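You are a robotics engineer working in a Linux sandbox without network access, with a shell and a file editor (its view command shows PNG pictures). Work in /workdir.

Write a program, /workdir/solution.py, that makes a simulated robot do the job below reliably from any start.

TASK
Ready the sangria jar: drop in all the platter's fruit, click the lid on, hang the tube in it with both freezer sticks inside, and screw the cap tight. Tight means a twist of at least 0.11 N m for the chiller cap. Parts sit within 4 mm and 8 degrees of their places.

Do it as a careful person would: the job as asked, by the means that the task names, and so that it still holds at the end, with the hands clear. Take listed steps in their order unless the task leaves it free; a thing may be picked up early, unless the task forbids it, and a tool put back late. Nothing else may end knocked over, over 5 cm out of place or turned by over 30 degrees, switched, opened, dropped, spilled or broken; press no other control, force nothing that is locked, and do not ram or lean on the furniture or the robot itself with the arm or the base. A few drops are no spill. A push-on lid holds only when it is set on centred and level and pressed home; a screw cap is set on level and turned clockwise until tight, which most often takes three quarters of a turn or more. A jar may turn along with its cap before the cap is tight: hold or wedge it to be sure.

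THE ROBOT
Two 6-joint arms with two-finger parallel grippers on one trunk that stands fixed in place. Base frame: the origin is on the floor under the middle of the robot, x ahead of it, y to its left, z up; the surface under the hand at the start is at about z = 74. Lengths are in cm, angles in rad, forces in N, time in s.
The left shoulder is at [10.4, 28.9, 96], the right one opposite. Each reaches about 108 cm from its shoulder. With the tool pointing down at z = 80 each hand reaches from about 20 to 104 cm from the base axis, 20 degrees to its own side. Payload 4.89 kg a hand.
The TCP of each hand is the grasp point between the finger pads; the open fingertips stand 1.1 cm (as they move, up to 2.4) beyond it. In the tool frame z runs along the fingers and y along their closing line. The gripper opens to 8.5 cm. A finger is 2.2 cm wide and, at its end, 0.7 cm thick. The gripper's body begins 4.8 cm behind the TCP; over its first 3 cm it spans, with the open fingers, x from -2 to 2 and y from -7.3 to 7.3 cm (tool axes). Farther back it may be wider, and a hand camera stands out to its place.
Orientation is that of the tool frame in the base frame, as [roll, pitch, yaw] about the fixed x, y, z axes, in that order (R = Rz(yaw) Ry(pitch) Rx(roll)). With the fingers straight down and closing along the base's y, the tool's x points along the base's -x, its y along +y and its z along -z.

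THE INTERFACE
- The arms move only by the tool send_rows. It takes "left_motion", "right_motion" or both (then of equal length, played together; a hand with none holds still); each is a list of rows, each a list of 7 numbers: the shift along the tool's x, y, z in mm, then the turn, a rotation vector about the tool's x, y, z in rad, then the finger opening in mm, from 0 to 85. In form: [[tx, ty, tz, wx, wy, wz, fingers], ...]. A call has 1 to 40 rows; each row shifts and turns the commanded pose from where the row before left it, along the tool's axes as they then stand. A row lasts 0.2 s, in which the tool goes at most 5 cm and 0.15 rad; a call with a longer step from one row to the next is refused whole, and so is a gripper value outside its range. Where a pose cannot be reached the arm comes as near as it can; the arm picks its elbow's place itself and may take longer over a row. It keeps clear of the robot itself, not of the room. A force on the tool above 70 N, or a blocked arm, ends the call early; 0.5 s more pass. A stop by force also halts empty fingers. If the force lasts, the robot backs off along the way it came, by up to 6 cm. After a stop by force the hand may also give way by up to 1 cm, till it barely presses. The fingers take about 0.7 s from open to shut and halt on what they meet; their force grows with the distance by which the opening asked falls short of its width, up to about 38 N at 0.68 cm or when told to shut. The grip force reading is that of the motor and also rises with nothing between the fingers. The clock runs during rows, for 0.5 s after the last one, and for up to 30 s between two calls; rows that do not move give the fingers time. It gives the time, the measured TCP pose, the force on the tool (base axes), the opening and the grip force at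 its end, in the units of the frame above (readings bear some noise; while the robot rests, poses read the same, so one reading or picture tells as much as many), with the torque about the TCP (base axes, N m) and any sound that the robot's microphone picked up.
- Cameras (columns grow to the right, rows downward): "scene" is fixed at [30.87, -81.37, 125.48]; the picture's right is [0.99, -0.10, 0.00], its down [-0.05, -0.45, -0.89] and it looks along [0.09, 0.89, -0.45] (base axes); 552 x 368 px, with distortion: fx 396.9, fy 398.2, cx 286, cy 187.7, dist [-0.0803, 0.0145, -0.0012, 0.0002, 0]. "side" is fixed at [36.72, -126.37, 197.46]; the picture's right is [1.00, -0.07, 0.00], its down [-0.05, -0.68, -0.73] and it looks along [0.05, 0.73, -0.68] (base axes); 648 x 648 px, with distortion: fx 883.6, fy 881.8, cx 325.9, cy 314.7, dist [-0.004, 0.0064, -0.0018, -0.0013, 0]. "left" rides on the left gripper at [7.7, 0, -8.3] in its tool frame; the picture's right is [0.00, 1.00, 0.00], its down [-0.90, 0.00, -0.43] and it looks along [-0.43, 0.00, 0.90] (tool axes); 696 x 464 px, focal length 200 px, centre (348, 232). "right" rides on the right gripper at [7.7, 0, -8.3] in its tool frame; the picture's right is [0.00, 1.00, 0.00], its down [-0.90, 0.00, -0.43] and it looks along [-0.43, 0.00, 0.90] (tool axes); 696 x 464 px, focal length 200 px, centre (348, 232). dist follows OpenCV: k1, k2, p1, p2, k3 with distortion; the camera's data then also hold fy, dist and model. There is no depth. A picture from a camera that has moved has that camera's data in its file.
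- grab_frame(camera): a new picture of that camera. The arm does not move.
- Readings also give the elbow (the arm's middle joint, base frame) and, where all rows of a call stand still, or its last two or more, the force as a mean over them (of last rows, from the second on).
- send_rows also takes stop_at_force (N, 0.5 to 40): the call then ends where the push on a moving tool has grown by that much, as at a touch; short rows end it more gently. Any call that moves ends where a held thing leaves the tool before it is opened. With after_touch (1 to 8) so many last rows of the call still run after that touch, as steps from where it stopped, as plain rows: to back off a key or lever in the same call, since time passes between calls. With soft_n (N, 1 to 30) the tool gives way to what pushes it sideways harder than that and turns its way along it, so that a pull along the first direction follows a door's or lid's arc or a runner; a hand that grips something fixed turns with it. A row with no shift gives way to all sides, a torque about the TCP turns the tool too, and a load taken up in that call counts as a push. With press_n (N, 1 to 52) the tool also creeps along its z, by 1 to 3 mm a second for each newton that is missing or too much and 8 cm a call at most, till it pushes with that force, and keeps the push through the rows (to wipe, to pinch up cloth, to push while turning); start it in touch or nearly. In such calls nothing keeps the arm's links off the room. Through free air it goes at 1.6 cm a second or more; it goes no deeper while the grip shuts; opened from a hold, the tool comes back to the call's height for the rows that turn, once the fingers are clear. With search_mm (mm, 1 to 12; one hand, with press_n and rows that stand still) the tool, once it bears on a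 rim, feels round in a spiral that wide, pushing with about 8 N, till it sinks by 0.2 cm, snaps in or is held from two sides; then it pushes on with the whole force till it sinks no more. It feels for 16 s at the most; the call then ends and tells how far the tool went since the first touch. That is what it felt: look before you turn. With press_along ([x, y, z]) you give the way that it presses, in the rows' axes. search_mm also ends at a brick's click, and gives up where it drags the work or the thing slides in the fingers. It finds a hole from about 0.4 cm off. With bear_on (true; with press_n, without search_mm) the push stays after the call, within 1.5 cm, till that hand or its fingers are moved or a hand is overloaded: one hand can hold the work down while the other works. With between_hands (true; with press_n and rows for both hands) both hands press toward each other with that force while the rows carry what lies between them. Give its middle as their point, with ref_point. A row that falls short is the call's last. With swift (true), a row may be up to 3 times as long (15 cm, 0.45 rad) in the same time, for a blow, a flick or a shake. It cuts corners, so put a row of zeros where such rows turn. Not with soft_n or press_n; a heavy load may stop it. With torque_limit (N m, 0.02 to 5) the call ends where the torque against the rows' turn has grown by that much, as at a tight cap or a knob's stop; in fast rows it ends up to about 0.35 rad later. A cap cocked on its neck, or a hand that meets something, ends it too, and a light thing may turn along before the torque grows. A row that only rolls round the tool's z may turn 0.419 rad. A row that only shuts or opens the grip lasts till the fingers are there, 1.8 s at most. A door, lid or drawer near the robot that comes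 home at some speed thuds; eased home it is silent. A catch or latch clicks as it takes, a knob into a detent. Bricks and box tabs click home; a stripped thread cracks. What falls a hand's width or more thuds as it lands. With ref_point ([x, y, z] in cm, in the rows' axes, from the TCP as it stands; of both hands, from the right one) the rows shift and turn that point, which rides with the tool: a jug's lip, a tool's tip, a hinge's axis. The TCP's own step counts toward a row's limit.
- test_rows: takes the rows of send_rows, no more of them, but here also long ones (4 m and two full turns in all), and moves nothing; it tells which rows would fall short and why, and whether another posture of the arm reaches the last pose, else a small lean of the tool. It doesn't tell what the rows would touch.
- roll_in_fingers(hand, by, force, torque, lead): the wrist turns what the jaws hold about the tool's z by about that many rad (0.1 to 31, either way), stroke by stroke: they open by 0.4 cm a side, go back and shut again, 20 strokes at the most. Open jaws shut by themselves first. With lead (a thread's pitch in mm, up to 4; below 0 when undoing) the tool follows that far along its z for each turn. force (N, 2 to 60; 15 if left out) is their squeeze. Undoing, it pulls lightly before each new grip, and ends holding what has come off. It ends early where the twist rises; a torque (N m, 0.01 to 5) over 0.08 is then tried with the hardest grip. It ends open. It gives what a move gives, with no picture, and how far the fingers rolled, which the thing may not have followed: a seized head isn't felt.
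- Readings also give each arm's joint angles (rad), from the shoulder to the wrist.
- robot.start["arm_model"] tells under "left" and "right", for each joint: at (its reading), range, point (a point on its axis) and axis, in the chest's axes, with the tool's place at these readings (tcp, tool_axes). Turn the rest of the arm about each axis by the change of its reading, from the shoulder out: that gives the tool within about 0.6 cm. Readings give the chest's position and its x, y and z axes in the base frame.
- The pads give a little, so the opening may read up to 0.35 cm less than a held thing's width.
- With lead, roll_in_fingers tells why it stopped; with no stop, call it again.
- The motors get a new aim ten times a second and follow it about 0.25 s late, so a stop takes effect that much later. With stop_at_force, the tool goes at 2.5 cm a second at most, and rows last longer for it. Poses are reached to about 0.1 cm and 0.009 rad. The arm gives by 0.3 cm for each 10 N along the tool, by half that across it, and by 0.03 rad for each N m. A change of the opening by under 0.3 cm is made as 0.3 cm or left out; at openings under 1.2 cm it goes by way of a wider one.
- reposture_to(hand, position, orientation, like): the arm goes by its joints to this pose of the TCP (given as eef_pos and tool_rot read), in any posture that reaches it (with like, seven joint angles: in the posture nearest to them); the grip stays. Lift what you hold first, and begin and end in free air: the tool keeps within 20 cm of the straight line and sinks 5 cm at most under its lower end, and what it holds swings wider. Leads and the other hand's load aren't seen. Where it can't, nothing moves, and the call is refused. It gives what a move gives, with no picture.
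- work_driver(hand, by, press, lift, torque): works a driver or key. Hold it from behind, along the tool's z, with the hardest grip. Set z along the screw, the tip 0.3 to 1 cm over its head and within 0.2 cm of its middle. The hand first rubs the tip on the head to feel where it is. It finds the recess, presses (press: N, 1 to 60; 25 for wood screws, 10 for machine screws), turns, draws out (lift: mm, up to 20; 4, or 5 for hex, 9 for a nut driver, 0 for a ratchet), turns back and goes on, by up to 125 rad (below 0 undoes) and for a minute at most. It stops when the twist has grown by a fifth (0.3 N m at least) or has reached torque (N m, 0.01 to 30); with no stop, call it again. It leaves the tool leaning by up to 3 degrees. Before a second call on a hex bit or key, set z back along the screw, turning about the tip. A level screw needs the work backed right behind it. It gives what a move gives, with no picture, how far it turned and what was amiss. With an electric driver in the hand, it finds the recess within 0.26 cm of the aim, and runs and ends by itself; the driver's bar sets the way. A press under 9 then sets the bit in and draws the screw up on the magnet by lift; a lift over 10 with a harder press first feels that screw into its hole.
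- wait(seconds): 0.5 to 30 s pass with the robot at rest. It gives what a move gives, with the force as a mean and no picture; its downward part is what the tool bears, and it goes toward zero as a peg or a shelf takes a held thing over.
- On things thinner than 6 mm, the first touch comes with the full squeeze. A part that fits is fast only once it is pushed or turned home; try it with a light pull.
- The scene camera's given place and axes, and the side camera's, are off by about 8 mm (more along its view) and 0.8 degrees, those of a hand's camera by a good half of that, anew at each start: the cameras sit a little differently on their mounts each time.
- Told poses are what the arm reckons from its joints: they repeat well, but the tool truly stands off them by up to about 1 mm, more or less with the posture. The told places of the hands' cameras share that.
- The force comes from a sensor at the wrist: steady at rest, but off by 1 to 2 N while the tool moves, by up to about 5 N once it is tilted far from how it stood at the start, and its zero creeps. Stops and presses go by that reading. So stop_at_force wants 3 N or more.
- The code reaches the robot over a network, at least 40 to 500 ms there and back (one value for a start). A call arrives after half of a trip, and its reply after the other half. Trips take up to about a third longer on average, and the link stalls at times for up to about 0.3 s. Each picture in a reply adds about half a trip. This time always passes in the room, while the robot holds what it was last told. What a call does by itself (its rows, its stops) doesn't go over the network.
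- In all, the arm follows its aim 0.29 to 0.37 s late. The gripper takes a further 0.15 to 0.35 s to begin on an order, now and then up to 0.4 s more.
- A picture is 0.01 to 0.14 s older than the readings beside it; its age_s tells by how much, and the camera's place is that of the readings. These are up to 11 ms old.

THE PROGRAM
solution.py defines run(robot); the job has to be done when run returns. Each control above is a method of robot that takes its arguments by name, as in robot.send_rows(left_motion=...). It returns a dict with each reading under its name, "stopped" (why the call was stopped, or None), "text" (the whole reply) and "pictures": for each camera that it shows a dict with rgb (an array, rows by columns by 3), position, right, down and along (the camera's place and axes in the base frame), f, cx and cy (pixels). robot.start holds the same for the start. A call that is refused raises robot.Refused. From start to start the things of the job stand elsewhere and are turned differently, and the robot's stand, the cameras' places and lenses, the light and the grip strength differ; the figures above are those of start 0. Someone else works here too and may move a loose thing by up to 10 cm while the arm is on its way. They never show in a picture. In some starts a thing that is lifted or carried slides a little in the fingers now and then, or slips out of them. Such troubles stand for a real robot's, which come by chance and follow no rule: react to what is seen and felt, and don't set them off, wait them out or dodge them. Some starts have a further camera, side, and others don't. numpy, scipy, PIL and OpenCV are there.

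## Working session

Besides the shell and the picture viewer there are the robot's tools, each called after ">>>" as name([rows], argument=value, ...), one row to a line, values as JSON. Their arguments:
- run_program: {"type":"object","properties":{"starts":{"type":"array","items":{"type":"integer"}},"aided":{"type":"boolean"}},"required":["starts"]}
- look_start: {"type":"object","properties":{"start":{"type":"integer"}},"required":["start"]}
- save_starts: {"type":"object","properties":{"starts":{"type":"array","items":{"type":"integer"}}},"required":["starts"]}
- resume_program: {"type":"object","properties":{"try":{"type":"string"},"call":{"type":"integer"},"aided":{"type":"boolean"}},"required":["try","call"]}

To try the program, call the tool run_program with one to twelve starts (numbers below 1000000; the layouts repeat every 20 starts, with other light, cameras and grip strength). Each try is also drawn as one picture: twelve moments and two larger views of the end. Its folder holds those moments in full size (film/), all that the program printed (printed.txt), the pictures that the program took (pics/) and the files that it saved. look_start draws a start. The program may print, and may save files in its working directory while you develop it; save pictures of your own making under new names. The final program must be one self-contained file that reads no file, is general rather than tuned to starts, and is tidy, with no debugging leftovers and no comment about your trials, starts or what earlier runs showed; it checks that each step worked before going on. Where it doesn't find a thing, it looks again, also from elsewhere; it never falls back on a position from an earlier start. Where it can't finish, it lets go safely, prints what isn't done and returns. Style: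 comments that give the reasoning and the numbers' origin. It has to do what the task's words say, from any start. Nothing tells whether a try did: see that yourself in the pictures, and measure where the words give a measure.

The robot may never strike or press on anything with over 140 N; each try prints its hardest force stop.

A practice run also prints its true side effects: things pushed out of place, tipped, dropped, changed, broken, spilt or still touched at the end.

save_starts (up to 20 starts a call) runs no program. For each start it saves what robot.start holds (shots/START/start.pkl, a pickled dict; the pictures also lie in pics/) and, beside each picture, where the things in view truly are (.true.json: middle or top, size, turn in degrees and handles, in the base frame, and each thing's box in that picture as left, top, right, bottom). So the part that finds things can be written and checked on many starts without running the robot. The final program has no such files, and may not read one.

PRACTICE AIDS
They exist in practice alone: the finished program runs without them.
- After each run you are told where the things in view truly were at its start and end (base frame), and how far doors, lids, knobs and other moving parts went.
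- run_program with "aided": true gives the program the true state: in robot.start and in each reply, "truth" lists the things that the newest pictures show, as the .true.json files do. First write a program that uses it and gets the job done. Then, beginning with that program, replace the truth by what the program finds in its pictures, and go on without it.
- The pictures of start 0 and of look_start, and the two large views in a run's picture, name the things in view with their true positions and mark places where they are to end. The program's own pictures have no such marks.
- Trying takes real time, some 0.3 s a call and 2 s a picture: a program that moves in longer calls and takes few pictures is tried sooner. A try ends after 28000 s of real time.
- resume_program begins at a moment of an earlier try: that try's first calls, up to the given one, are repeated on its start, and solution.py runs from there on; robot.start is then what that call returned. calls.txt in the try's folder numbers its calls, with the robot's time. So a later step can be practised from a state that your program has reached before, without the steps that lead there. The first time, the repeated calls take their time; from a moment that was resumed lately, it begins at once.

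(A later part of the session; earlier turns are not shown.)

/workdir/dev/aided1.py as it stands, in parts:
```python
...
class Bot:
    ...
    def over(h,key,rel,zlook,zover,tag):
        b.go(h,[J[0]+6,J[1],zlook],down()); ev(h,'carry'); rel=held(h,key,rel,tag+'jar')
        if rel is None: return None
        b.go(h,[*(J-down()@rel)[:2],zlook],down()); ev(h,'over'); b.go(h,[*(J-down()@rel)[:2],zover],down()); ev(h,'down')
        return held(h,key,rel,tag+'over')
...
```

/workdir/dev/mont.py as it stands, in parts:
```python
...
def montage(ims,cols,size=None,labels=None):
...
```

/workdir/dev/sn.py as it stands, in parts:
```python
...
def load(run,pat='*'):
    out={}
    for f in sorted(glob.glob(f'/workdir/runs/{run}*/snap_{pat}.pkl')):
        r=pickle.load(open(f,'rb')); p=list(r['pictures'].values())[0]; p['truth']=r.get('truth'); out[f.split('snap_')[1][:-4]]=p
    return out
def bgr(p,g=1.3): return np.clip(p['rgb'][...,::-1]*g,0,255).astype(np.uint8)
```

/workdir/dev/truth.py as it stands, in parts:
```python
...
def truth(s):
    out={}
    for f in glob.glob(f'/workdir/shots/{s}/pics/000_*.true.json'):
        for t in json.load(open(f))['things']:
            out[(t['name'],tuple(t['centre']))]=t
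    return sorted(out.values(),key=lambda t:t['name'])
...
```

```bash
cd /workdir; for s in 7 8 9 10 11 12 13; do echo == $s; grep -E "MOVED|SLID|LOST|GIVE|gone|stopped|EVENT" runs/013_start$s/log.txt | cut -c1-300; done
```

```text
== 7
156 SLID ('orange chunk', 3) [ 0.08 -0.13  0.14] 2
284 SLID ('small strawberry', 8) [ 0.01 -0.01  0.01] 2
== 8
== 9
106 JAR MOVED [ 40.2 -13.2  83. ] {'name': 'sangria jar', 'centre': [41.2, -20.9, 83.0], 'size': [13.1, 13.1, 18.0], 'yaw': -114.0, 'tilt': 0, 'foot_top_z': [74.0, 92.0]}
133 SLID ('orange chunk', 2) [-0.2   0.24 -0.03] 0
215 SLID ('apple chunk', 5) [ 0.04  0.19 -0.05] 0
241 SLID ('small strawberry', 6) [-0.06  0.2   0.01] 0
268 SLID ('small strawberry', 7) [-0.08  0.24 -0.01] 1
295 SLID ('small strawberry', 8) [-0.12  0.17 -0.02] 1
389 stopped ('freezer stick', 10) stopped in row 4 (right hand): the force on the tool changed by as much as was asked; the commanded pose now lies on the row's line, as far along as the tool got
397 LOST ('freezer stick', 10) {'name': 'freezer stick', 'centre': [36.6, -30.5, 76.4], 'size': [2.4, 2.4, 4.8], 'yaw': 105.0, 'tilt': 0, 'foot_top_z': [74.0, 78.8]} 0.0
408 stopped ('freezer stick', 10) stopped in row 3 (right hand): the force on the tool changed by as much as was asked; the commanded pose now lies on the row's line, as far along as the tool got
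416 LOST ('freezer stick', 10) {'name': 'freezer stick', 'centre': [36.6, -30.5, 76.4], 'size': [2.4, 2.4, 4.8], 'yaw': 105.0, 'tilt': 0, 'foot_top_z': [74.0, 78.8]} 0.0
427 stopped ('freezer stick', 10) stopped in row 3 (right hand): the force on the tool changed by as much as was asked; the commanded pose now lies on the row's line, as far along as the tool got
435 LOST ('freezer stick', 10) {'name': 'freezer stick', 'centre': [36.6, -30.5, 76.4], 'size': [2.4, 2.4, 4.8], 'yaw': 105.0, 'tilt': 0, 'foot_top_z': [74.0, 78.8]} 0.0
435 GIVE UP
== 10
== 11
248 SLID ('small strawberry', 7) [ 0.02  0.   -0.  ] 2
== 12
168 SLID ('orange chunk', 3) [-0.16  0.12  0.06] 2
196 SLID ('apple chunk', 4) [-0.15  0.08  0.14] 1
== 13
```

```bash
cd /workdir; ls; ls dev runs; cat dev/lib0.py; cat dev/v0.py
```

```text
dev
pics
runs
shots
solution.py
start0
dev:
a.png
aided1.py
b.png
cal0.py
geo.py
lib0.py
m0.npy
m_left.png
m_right.png
m_scene.png
m_side.png
mont.py
sn.py
truth.py
v0.py

runs:
002_start11
003_start0
004_start0
005_start0
006_start0
006_start1
006_start2
007_start0
008_start0
009_start0
010_start0
011_start0
012_start1
012_start2
012_start3
012_start4
012_start5
012_start6
013_start10
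013_start11
013_start12
013_start13
013_start7
013_start8
013_start9
import numpy as np, cv2, pickle, time
from scipy.spatial.transform import Rotation as Ro
np.set_printoptions(precision=3,suppress=True,linewidth=160)
def rot(rpy): return Ro.from_euler('xyz',rpy).as_matrix()
DOWN=np.diag([-1.,1,-1])
def Rz(a): return Ro.from_rotvec([0,0,a]).as_matrix()
def Ry(a): return Ro.from_rotvec([0,a,0]).as_matrix()
def Rx(a): return Ro.from_rotvec([a,0,0]).as_matrix()
def down(yaw=0,pitch=0): return Rz(yaw)@Ry(-pitch)@DOWN   # pitch>0: fingers lean toward heading
class Bot:
    def __init__(s,robot):
        s.r=robot; s.last=robot.start; s.open={h:min(85,robot.start[h+'_width']*10) for h in('left','right')}; s.n=0; s.truth=robot.start.get('truth')
    def pose(s,h): return np.array(s.last[h+'_eef_pos'],float),rot(s.last[h+'_tool_rot'])
    def rows(s,h,way,step=40,turn=0.14,op=None):
        p,R=s.pose(h); rows=[]; op=s.open[h] if op is None else op
        for q,Q in way:
            q=np.array(q,float); Q=R if Q is None else Q
            w=Ro.from_matrix(R.T@Q).as_rotvec()
            n=max(1,int(np.ceil(max(np.linalg.norm(q-p)*10/step,np.linalg.norm(w)/turn))))
            d=(q-p)*10/n; dR=Ro.from_rotvec(w/n).as_matrix()
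            for i in range(n):
                rows.append([*map(float,R.T@d),*map(float,w/n),float(op)]); R=R@dR
            p=q
        return rows
    def send(s,h,rows,**k):
        for i in range(0,len(rows),40):
            s.last=s.r.send_rows(**{h+'_motion':rows[i:i+40]},**k)
            if s.last['stopped']: break
        s.open[h]=rows[-1][6]
        return s.last
    def go(s,h,q,Q=None,step=40,op=None,**k): return s.send(h,s.rows(h,[(q,Q)],step=step,op=op),**k)
    def grip(s,h,op): return s.send(h,[[0,0,0,0,0,0,op]])
    def show(s,h,tag=''):
        l=s.last; print(tag,'t',l['time'],h,l[h+'_eef_pos'],l[h+'_tool_rot'],'F',l[h+'_wrist_force'],'M',l[h+'_moment'],'w',l[h+'_width'],l[h+'_finger_force'],'stop',l['stopped'],[ (k,v) for k,v in l.items() if not k.startswith(('left','right','chest')) and k not in('time','text','stopped','pictures','truth','arm_model')])
    def snap(s,c,tag):
        r=s.r.grab_frame(camera=c); s.last={**s.last,**r}
        r['state']={k:v for k,v in s.last.items() if k.startswith(('left','right'))}
        pickle.dump(r,open(f'snap_{s.n:03d}_{tag}.pkl','wb')); s.n+=1
        return r['pictures'][c]
    def thing(s,name): return [t for t in s.truth if t['name']==name]
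import numpy as np, cv2, pickle, glob
from scipy.spatial.transform import Rotation as Ro
from scipy.optimize import least_squares
np.set_printoptions(precision=3,suppress=True,linewidth=160)
def rot(r): return Ro.from_euler('xyz',r).as_matrix()
def rv(w): return Ro.from_rotvec(w).as_matrix()
CAM_AT=np.array([7.7,0,-8.3]); CAM_AX=rv([0,-np.arctan2(.43,.903),0])@np.array([[0,-1,0],[1,0,0],[0,0,1.]])
class View:
    def __init__(s,r,h):
        p=r['pictures'][h]; st=r['state']; s.rgb=p['rgb'].astype('f4'); s.f=p['f']; s.c=np.array([p['cx'],p['cy']])-.5
        s.P=np.array(st[h+'_eef_pos']); s.R=rot(st[h+'_tool_rot']); s.w=st[h+'_width']; s.m=np.zeros(6); s.truth=r.get('truth')
        g=cv2.GaussianBlur(s.rgb,(0,0),0.7); s.ch={'lum':g.mean(2),'green':g[...,1]-.5*(g[...,0]+g[...,2]),'blue':g[...,2]-g[...,0]}
    def cam(s,m=None):
        m=s.m if m is None else m
        return s.P+s.R@(CAM_AT+m[:3]), s.R@CAM_AX@rv(m[3:])
    def proj(s,X,m=None):
        C,R=s.cam(m); q=(X-C)@R; return q[...,:2]/np.maximum(q[...,2:],.1)*s.f+s.c
    def top(s,xy,z,half=6,sc=40):
        a=np.arange(-half,half,1/sc)+.5/sc; X,Y=np.meshgrid(a,a,indexing='ij'); uv=s.proj(np.stack([X+xy[0],Y+xy[1],np.full_like(X,z)],-1)).astype('f4')
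        return cv2.remap(s.rgb,uv[...,0],uv[...,1],cv2.INTER_CUBIC)
def circ(r,z,n=72):
    a=np.arange(n)*2*np.pi/n; return np.stack([r*np.cos(a),r*np.sin(a),np.full(n,z)],1)
def outline(v,X,n=60):
    uv=v.proj(X); i=cv2.convexHull(uv.astype('f4'),returnPoints=False)[:,0]; j=np.roll(i,-1)
    e=uv[j]-uv[i]; L=np.linalg.norm(e,axis=1); S=np.r_[0,np.cumsum(L)]; t=(np.arange(n)+.5)*S[-1]/n; k=np.searchsorted(S,t)-1; u=((t-S[k])/L[k])[:,None]
    N=np.stack([e[k,1],-e[k,0]],1)/L[k,None]; Y=X[i[k]]*(1-u)+X[j[k]]*u
    if np.sum(N*(v.proj(Y)-uv.mean(0)))<0: N=-N
    return Y,N
def edges(v,Y,N,ch,pol,rng):
    uv=v.proj(Y); s=np.arange(-rng-1,rng+1.01,.25); Q=(uv[:,None]+s[None,:,None]*N[:,None]).astype('f4')
    I=cv2.remap(v.ch[ch],Q[...,0],Q[...,1],cv2.INTER_CUBIC,borderValue=np.nan)
    D=(I[:,:-8]-I[:,8:])*pol if pol!=2 else (I[:,:-8]+I[:,8:])/2-I[:,4:-4]
    ok=np.isfinite(D).all(1); D=np.nan_to_num(D); k=D.argmax(1); ok&=(k>0)&(k<D.shape[1]-1); k=np.clip(k,1,D.shape[1]-2); r=np.arange(len(k))
    a,b,c=D[r,k-1],D[r,k],D[r,k+1]; off=s[4:-4][k]+.25*(a-c)/(2*np.minimum(a-2*b+c,-1e-6))
    return uv+off[:,None]*N,b*ok
def load(run,pat,h):
    return [View(pickle.load(open(f,'rb')),h) for f in sorted(glob.glob(f'/workdir/runs/{run}*/snap_{pat}.pkl'))]
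```

```bash
cd /workdir; cat dev/aided1.py; cat dev/cal0.py; cat dev/truth.py dev/mont.py dev/sn.py
```

```text
import numpy as np, cv2, pickle, time
from scipy.spatial.transform import Rotation as Ro
np.set_printoptions(precision=3,suppress=True,linewidth=160)
def rot(rpy): return Ro.from_euler('xyz',rpy).as_matrix()
DOWN=np.diag([-1.,1,-1])
def Rz(a): return Ro.from_rotvec([0,0,a]).as_matrix()
def Ry(a): return Ro.from_rotvec([0,a,0]).as_matrix()
def Rx(a): return Ro.from_rotvec([a,0,0]).as_matrix()
def down(yaw=0,pitch=0): return Rz(yaw)@Ry(-pitch)@DOWN   # pitch>0: fingers lean toward heading
class Bot:
    def __init__(s,robot):
        s.r=robot; s.last=robot.start; s.open={h:min(85,robot.start[h+'_width']*10) for h in('left','right')}; s.n=0; s.truth=robot.start.get('truth')
    def pose(s,h): return np.array(s.last[h+'_eef_pos'],float),rot(s.last[h+'_tool_rot'])
    def rows(s,h,way,step=40,turn=0.14,op=None):
        p,R=s.pose(h); rows=[]; op=s.open[h] if op is None else op
        for q,Q in way:
            q=np.array(q,float); Q=R if Q is None else Q
            w=Ro.from_matrix(R.T@Q).as_rotvec()
            n=max(1,int(np.ceil(max(np.linalg.norm(q-p)*10/step,np.linalg.norm(w)/turn))))
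            d=(q-p)*10/n; dR=Ro.from_rotvec(w/n).as_matrix()
            for i in range(n):
                rows.append([*map(float,R.T@d),*map(float,w/n),float(op)]); R=R@dR
            p=q
        return rows
    def send(s,h,rows,**k):
        for i in range(0,len(rows),40):
            s.last=s.r.send_rows(**{h+'_motion':rows[i:i+40]},**k)
            if s.last['stopped']: break
        s.open[h]=rows[-1][6]
        return s.last
    def go(s,h,q,Q=None,step=40,op=None,**k): return s.send(h,s.rows(h,[(q,Q)],step=step,op=op),**k)
    def grip(s,h,op): return s.send(h,[[0,0,0,0,0,0,op]])
    def show(s,h,tag=''):
        l=s.last; print(tag,'t',l['time'],h,l[h+'_eef_pos'],l[h+'_tool_rot'],'F',l[h+'_wrist_force'],'M',l[h+'_moment'],'w',l[h+'_width'],l[h+'_finger_force'],'stop',l['stopped'],[ (k,v) for k,v in l.items() if not k.startswith(('left','right','chest')) and k not in('time','text','stopped','pictures','truth','arm_model')])
    def snap(s,c,tag):
        r=s.r.grab_frame(camera=c); s.last={**s.last,**r}
        r['state']={k:v for k,v in s.last.items() if k.startswith(('left','right'))}
        pickle.dump(r,open(f'snap_{s.n:03d}_{tag}.pkl','wb')); s.n+=1
        return r['pictures'][c]
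    def thing(s,name): return [t for t in s.truth if t['name']==name]
def wrap(a,p=2*np.pi): return (a+p/2)%p-p/2
def tip(w): return 1.05+(np.sqrt(5.71**2-(w/2-.49)**2)-4.3)
def hand_pts(w):
    t=tip(w); P=[]
    for s in(1,-1):
        for x in(-1,1):
            P+=[[1.1*x,s*(w/2+1.1),t],[1.1*x,s*(w/2+1.3),t-3.7],[1.9*x,s*(w/2+3.2),t-4.5],[1.9*x,s*6.9,-7.3]]
        P+=[[-5.5,1.9*s,-8.5],[9.9,2.2*s,-8.6],[7,2.2*s,-8.6]]
    P+=[[3.9*np.cos(a),3.9*np.sin(a),-10.5] for a in np.arange(0,6.28,.5)]
    return np.array(P)
def run(robot):
    b=Bot(robot); T={}
    log=open('log.txt','w')
    def say(*a): print('%.0f'%b.last['time'],*a,file=log,flush=True)
    def upd(tr):
        for t in tr:
            key=min([k for k in T if k[0]==t['name']] or [None],key=lambda k: np.linalg.norm(np.array(T[k]['centre'])-t['centre']) if k else 0)
            if key is None or np.linalg.norm(np.array(T[key]['centre'])-t['centre'])>.5 and first[0]: key=(t['name'],len(T))
            T[key]=t
    first=[True]; upd(b.truth); first[0]=False
    def look(h,tag):
        b.last=robot.wait(seconds=0.5); b.snap(h,tag); return b.last['truth']
    def near(tr,name,p):
        c=[t for t in tr if t['name']==name]
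        return min(c,key=lambda t:np.linalg.norm(np.array(t['centre'])-p)) if c else None
    J=np.array(b.thing('sangria jar')[0]['centre']); L=np.array(b.thing('jar lid')[0]['centre'])
    F=[t for t in T.values() if 'chunk' in t['name'] or 'straw' in t['name']]; PC=np.mean([t['centre'] for t in F],0)
    def park(h):
        p=b.pose(h)[0]; b.go(h,[p[0],p[1],max(p[2],104)])
        b.go(h,[38,max(PC[1],J[1]+24),112] if h=='left' else [40,-42,112],down())
    b.go('left',[52,24,112],down()); look('left','overL'); park('left')
    b.go('right',[52,-16,112],down()); look('right','overR')
    for h in('right','left'):
        d=(L-J)[:2]; S=J[:2]+12*d/np.linalg.norm(d)
        for yaw in(-1.6,0,1.6): b.go(h,[*S,104],down(yaw)); look(h,'calA')
        for yaw in(1.9,.65,-.65,-1.9): b.go(h,[*J[:2],98],down(yaw)); look(h,'calB')
        if h=='right': park(h)
    done=set()
    def best_yaw(key,p,w,yaws):
        P=hand_pts(w); sc=[]
        for y in yaws:
            Q=P@down(y).T+p; c=3
            for k,t in T.items():
                if k==key or k in done or 'platter' in k[0]: continue
                if k[0]=='leaflet':
                    a=np.radians(t['yaw']+90); u=(Q-t['centre'])@[np.cos(a),np.sin(a),0]+9.65-(Q[:,2]-74)*.55; c=min(c,(-u).min()*.85); continue
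                dr=np.linalg.norm(Q[:,:2]-t['centre'][:2],axis=1)-t['size'][0]/2; dz=Q[:,2]-t['foot_top_z'][1]-(4 if 'jar' in k[0][-3:] else 0)
                c=min(c,np.maximum(dr,dz).min())
            sc.append(c-.3*abs(y))
        return yaws[int(np.argmax(sc))]
    def up(h,z): p=b.pose(h)[0]; b.go(h,[p[0],p[1],max(z,p[2])])
    def pick(h,key,z,op,shut,zc,tag):
        for attempt in range(3):
            t=T[key]; c=np.array(t['centre'])
            ys=np.arange(-2,2.01,.2)
            if 'chunk' in key[0]: ys=[wrap(np.radians(t['yaw']),np.pi)]
            yaw=best_yaw(key,[c[0],c[1],z],op/10,ys)
            up(h,101); b.go(h,[c[0],c[1],101],down(yaw),op=op); b.go(h,[c[0],c[1],z+7],down(yaw))
            u=near(look(h,tag+'hover'),key[0],c)
            if u is None: say('gone',key); u=near(robot.grab_frame(camera='side')['truth'],key[0],c)
            T[key]=u
            if np.linalg.norm(u['centre']-c)>.5: say('MOVED at hover',key,c,u); continue
            b.go(h,[*u['centre'][:2],z],down(yaw),step=10,stop_at_force=8)
            if b.last['stopped']: say('stopped',key,b.last['stopped'])
            u=near(look(h,tag+'low'),key[0],c); T[key]=u
            if np.linalg.norm(u['centre']-c)>.5: say('MOVED at low',key,c,u); continue
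            if shut: b.grip(h,shut+8)
            b.grip(h,shut); P,R=b.pose(h); rel=R.T@(u['centre']-P)
            say(tag,'w',b.last[h+'_width'],b.last[h+'_finger_force'],'yaw %.1f'%yaw)
            b.go(h,[P[0],P[1],zc],down(yaw)); ev(h,'lift'); return rel
    def ev(h,tag):
        if b.last['stopped'] or b.last.get('heard'): say('EVENT',tag,b.last['stopped'],b.last.get('heard'),b.pose(h)[0],b.last[h+'_width'])
    def held(h,key,rel,tag):
        nonlocal J
        tr=look(h,tag); P,R=b.pose(h); u=near(tr,key[0],P+R@rel); j=near(tr,'sangria jar',J)
        if j is not None:
            if np.linalg.norm(j['centre']-J)>.5: say('JAR MOVED',J,j)
            J=np.array(j['centre'])
        if u is None or np.linalg.norm(u['centre']-P-R@rel)>4:
            robot.wait(seconds=2); u=near(robot.grab_frame(camera='side')['truth'],key[0],T[key]['centre'])
            say('LOST',key,u,b.last[h+'_width']); 
            if u is not None: T[key]=u
            return None
        r=R.T@(u['centre']-P)
        if np.linalg.norm(r-rel)>.2 or u['tilt']>1: say('SLID',key,(r-rel).round(2),u['tilt'])
        return r
    def over(h,key,rel,zlook,zover,tag):
        b.go(h,[J[0]+6,J[1],zlook],down()); ev(h,'carry'); rel=held(h,key,rel,tag+'jar')
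        if rel is None: return None
        b.go(h,[*(J-down()@rel)[:2],zlook],down()); ev(h,'over'); b.go(h,[*(J-down()@rel)[:2],zover],down()); ev(h,'down')
        return held(h,key,rel,tag+'over')
    h='left'
    for d in((7,0,94),(3,-6,90)): b.go(h,[*(PC[:2]+d[:2]),100],down()); b.go(h,[*(PC[:2]+d[:2]),d[2]],down()); look(h,'platter')
    for key in [k for k in T if 'chunk' in k[0] or 'straw' in k[0]]:
        tag=key[0][:3].replace('sma','ber')
        for attempt in range(2):
            rel=pick(h,key,77.4,43,{'ber':26.5,'ora':23,'app':23}[tag],98,tag)
            if rel is None: break
            b.go(h,[J[0]+3,J[1],98],down()); ev(h,'carry'); rel=held(h,key,rel,tag+'jar')
            if rel is None:
                if np.linalg.norm((T[key]['centre']-J)[:2])<6 or T[key]['centre'][2]<70: break
                continue
            b.go(h,[*J[:2],97],down()); b.go(h,[*J[:2],92.5],down()); ev(h,'down'); b.grip(h,43); break
        done.add(key)
    up(h,101); b.go(h,[*(PC[:2]+[7,0]),101],down()); b.go(h,[*(PC[:2]+[7,0]),94],down()); look(h,'empty')
    Z=[[0,0,0,0,0,0,0]]; cur=['left']
    for name,z,op,zc,zover,zlo in(('jar lid',77.8,66,99,97,94.6),('chiller tube',85.3,62,108,106.5,96),('freezer stick',80,44,104,102.8,98.7),('freezer stick',80,44,104,102.8,98.7),('chiller cap',77.4,74,102,100.2,96.5)):
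        key=[k for k in T if k[0]==name and k not in done][0]; tag=name.split()[1]
        h='left' if T[key]['centre'][1]>J[1]+12 else 'right'
        if h!=cur[0]: park(cur[0]); cur[0]=h
        for attempt in range(3):
            rel=pick(h,key,z,op,0,zc,tag)
            if rel is not None: rel=over(h,key,rel,zc,zover,tag)
            if rel is not None or T[key]['tilt']>5 or abs(T[key]['foot_top_z'][0]-74)>.3: break
        if rel is None:
            say('GIVE UP'); up(h,104); b.grip(h,85); c=T[key]['centre']; b.go(h,[c[0],c[1],104],down()); look(h,'lost'); b.go(h,[c[0],c[1],97],down()); look(h,'lost'); return
        b.go(h,[*(J-down()@rel)[:2],zover],down()); b.go(h,[*(J-down()@rel)[:2],zlo],down(),step=4,stop_at_force=6); say(tag,'set',b.pose(h)[0][2],b.last[h+'_wrist_force'])
        if tag=='lid':
            b.last=robot.send_rows(**{h+'_motion':Z*8},press_n=35); say('press',b.pose(h)[0][2],b.last.get('heard')); b.go(h,b.pose(h)[0]+[0,0,1.4],step=3)
        if tag=='cap':
            r=robot.roll_in_fingers(hand=h,by=10,force=30,lead=4); b.last=r; say(r['text'][-400:]); b.open[h]=62
        b.grip(h,op); done.add(key); up(h,b.pose(h)[0][2]+4); b.go(h,[J[0]+3,J[1],103],down()); look(h,tag+'done')
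from v0 import *; from mont import *
V=[v for p in('*calR','*lid','*cap','*stick','*tube','*jar') for v in load('010',p,'right')]
pos={'lid':[50,-6.4],'cap':[36.9,-19.9],'s1':[54.2,-23.2],'s2':[46,-35.7],'tube':[56,6.3],'jar':[31.9,1.7]}
names=list(pos); x=np.r_[np.zeros(6),np.array(list(pos.values())).ravel(),0,0,0,0,0,0]
def feats(n,d):
    if n=='lid': return np.r_[circ(4.9+d[0],75.2+d[1]),circ(4.9+d[0],74.8)],'green',1
    if n=='cap': return np.r_[circ(2.62+d[2],76.9)],'lum',1
    if n[0]=='s': return np.r_[circ(1.0,78.8),circ(1.2,78.6),circ(1.2,74.2),circ(1.0,74)],'blue',1
    if n=='tube': return circ(1.35+d[3],84.5),'lum',-1
    if n=='jar': return circ(4.5+d[4],91.9+d[5]),'lum',2
def bodypts(n,x): i=names.index(n); X,ch,pol=feats(n,x[-6:]); return X+[x[6+2*i],x[7+2*i],0],ch,pol
for rng in (10,6,3,2,2,2):
    obs=[]
    for vi,v in enumerate(V):
        v.m=x[:6]
        for n in names:
            X,ch,pol=bodypts(n,x); uv=v.proj(X)
            if uv.min()<5 or uv[:,0].max()>690 or uv[:,1].max()>270: continue
            Y,N=outline(v,X); E,st=edges(v,Y,N,ch,pol,min(rng,np.ptp(uv[:,0])/3//1+1)); ok=st>max(4,.3*np.percentile(st,80))
            if ok.sum()>20: obs.append((v,n,Y[ok],N[ok],E[ok],vi))
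    x0=x.copy()
    def res(x,split=False):
        out=[]
        for v,n,Y,N,E,vi in obs:
            i=names.index(n); c0=np.r_[x0[6+2*i:8+2*i],0]; L=Y-c0; d=x[-6:]-x0[-6:]; rad=L*[1,1,0]; rad/=np.linalg.norm(rad,axis=1)[:,None]
            if n=='lid': L=L+rad*d[0]+np.outer(L[:,2]>75,[0,0,d[1]])
            if n=='cap': L=L+rad*d[2]
            if n=='tube': L=L+rad*d[3]
            if n=='jar': L=L+rad*d[4]+[0,0,d[5]]
            out.append(np.sum((v.proj(L+np.r_[x[6+2*i:8+2*i],0],x[:6])-E)*N,1))
        return out if split else np.concatenate(out)
    r=least_squares(res,x,loss='cauchy',f_scale=rng/6,x_scale=np.r_[[1]*3,[.02]*3,[1]*18]); x=r.x
    print(rng,x[:3],np.degrees(x[3:6]),x[-6:],np.median(abs(res(x))))
print(x[6:18].reshape(-1,2)-np.array(list(pos.values())))
np.save('m0.npy',x[:6])
for v in V: v.m=x[:6]
ims=[];lab=[]
for n,k,z in(('lid',10,75.2),('cap',13,76.9),('s1',16,78.8),('tube',19,84.6),('jar',22,92)):
    i=names.index(n)
    for v in (V[k+1],V[k+2]):
        half={'lid':6,'jar':6}.get(n,3); sc=192/half
        im=(255*(np.clip(v.top(x[6+2*i:8+2*i],z,half,sc),0,255)/255)**.7).astype('u1')[...,::-1].copy()
        for r in np.arange(-half,half,.5): cv2.line(im,(int(192+r*sc),188 if r%1 else 182),(int(192+r*sc),196),(0,0,255),1); cv2.line(im,(188 if r%1 else 182,int(192+r*sc)),(196,int(192+r*sc)),(0,0,255),1)
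        ims.append(im); lab.append(n)
cv2.imwrite('a.png',montage(ims[0::2]+ims[1::2],5))
import json,glob,pickle
def truth(s):
    out={}
    for f in glob.glob(f'/workdir/shots/{s}/pics/000_*.true.json'):
        for t in json.load(open(f))['things']:
            out[(t['name'],tuple(t['centre']))]=t
    return sorted(out.values(),key=lambda t:t['name'])
def start(s): return pickle.load(open(f'/workdir/shots/{s}/start.pkl','rb'))
import cv2,numpy as np
def montage(ims,cols,size=None,labels=None):
    if size is None: size=(ims[0].shape[1],ims[0].shape[0])
    out=[]
    for i,im in enumerate(ims):
        im=cv2.resize(im,size,interpolation=cv2.INTER_AREA if size[0]<im.shape[1] else cv2.INTER_CUBIC).copy()
        if im.ndim==2: im=cv2.cvtColor(im,cv2.COLOR_GRAY2BGR)
        if labels: cv2.putText(im,str(labels[i]),(4,16),0,0.55,(0,255,255),2)
        out.append(im)
    while len(out)%cols: out.append(np.zeros_like(out[0]))
    return np.vstack([np.hstack(out[i:i+cols]) for i in range(0,len(out),cols)])
import pickle,glob,numpy as np,cv2
from mont import montage
def load(run,pat='*'):
    out={}
    for f in sorted(glob.glob(f'/workdir/runs/{run}*/snap_{pat}.pkl')):
        r=pickle.load(open(f,'rb')); p=list(r['pictures'].values())[0]; p['truth']=r.get('truth'); out[f.split('snap_')[1][:-4]]=p
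    return out
def bgr(p,g=1.3): return np.clip(p['rgb'][...,::-1]*g,0,255).astype(np.uint8)
```

```bash
cd /workdir/dev; cat > t1.py <<'E'
from sn import *
ims=[];lab=[]
for run in ('012_start1','012_start4','013_start9'):
    d=load(run,'*over[LR]')
    for k,p in d.items(): ims.append(bgr(p,1.0)); lab.append(run+k)
cv2.imwrite('a.png',montage(ims,2,None,lab))
E
python t1.py; python - <<'E'
import sys; sys.path.insert(0,'/workdir/dev')
from truth import *
for t in truth(1): print(t)
E
```

```text
{'name': 'apple chunk', 'centre': [44.9, 32.0, 75.7], 'size': [3.2, 2.7, 2.5], 'yaw': 87.0, 'tilt': 0, 'foot_top_z': [74.5, 77.0], 'box': [286, 114, 307, 133]}
{'name': 'apple chunk', 'centre': [51.1, 38.9, 75.7], 'size': [3.2, 2.7, 2.5], 'yaw': 70.0, 'tilt': 0, 'foot_top_z': [74.5, 77.0], 'box': [329, 152, 346, 169]}
{'name': 'chiller cap', 'centre': [62.7, -27.7, 75.4], 'size': [5.3, 5.3, 2.9], 'yaw': -42.0, 'tilt': 0, 'foot_top_z': [74.0, 76.9]}
{'name': 'chiller tube', 'centre': [43.5, 15.4, 79.3], 'size': [4.2, 4.2, 10.6], 'yaw': -69.0, 'tilt': 0, 'foot_top_z': [74.0, 84.6], 'box': [140, 90, 216, 127]}
{'name': 'freezer stick', 'centre': [61.7, 9.7, 76.4], 'size': [2.4, 2.4, 4.8], 'yaw': 13.0, 'tilt': 0, 'foot_top_z': [74.0, 78.8], 'box': [185, 206, 211, 224]}
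{'name': 'freezer stick', 'centre': [47.3, -19.1, 76.4], 'size': [2.4, 2.4, 4.8], 'yaw': 180.0, 'tilt': 0, 'foot_top_z': [74.0, 78.8], 'box': [0, 132, 38, 148]}
{'name': 'fruit platter', 'centre': [51.6, 32.3, 74.7], 'size': [24.0, 24.0, 1.4], 'yaw': -88.0, 'tilt': 0, 'foot_top_z': [74.0, 75.4], 'box': [224, 85, 364, 222]}
{'name': 'jar lid', 'centre': [41.4, 2.2, 75.6], 'size': [9.8, 9.8, 3.2], 'yaw': 155.0, 'tilt': 0, 'foot_top_z': [74.0, 77.2], 'box': [89, 66, 153, 133]}
{'name': 'leaflet', 'centre': [83.5, 8.2, 87.3], 'size': [42.0, 19.3, 26.5], 'yaw': -91.0, 'tilt': 0, 'foot_top_z': [74.0, 100.5], 'box': [9, 258, 307, 429]}
{'name': 'orange chunk', 'centre': [44.1, 38.1, 75.7], 'size': [3.2, 2.7, 2.5], 'yaw': -131.0, 'tilt': 0, 'foot_top_z': [74.5, 77.0], 'box': [319, 109, 337, 130]}
{'name': 'orange chunk', 'centre': [52.3, 25.5, 75.7], 'size': [3.2, 2.7, 2.5], 'yaw': 111.0, 'tilt': 0, 'foot_top_z': [74.5, 77.0], 'box': [256, 159, 275, 176]}
{'name': 'orange chunk', 'centre': [58.3, 32.5, 75.7], 'size': [3.2, 2.7, 2.5], 'yaw': -120.0, 'tilt': 0, 'foot_top_z': [74.5, 77.0], 'box': [296, 189, 312, 206]}
{'name': 'sangria jar', 'centre': [58.3, -6.3, 83.0], 'size': [13.1, 13.1, 18.0], 'yaw': 7.0, 'tilt': 0, 'foot_top_z': [74.0, 92.0], 'box': [0, 168, 154, 262]}
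{'name': 'small strawberry', 'centre': [45.4, 25.0, 75.9], 'size': [3.0, 3.0, 2.8], 'yaw': -161.0, 'tilt': 0, 'foot_top_z': [74.5, 77.3], 'box': [249, 118, 267, 137]}
{'name': 'small strawberry', 'centre': [51.6, 32.0, 75.9], 'size': [3.0, 3.0, 2.8], 'yaw': -90.0, 'tilt': 0, 'foot_top_z': [74.5, 77.3], 'box': [293, 155, 308, 171]}
{'name': 'small strawberry', 'centre': [57.7, 40.0, 75.9], 'size': [3.0, 3.0, 2.8], 'yaw': 48.0, 'tilt': 0, 'foot_top_z': [74.5, 77.3], 'box': [335, 187, 350, 201]}
```

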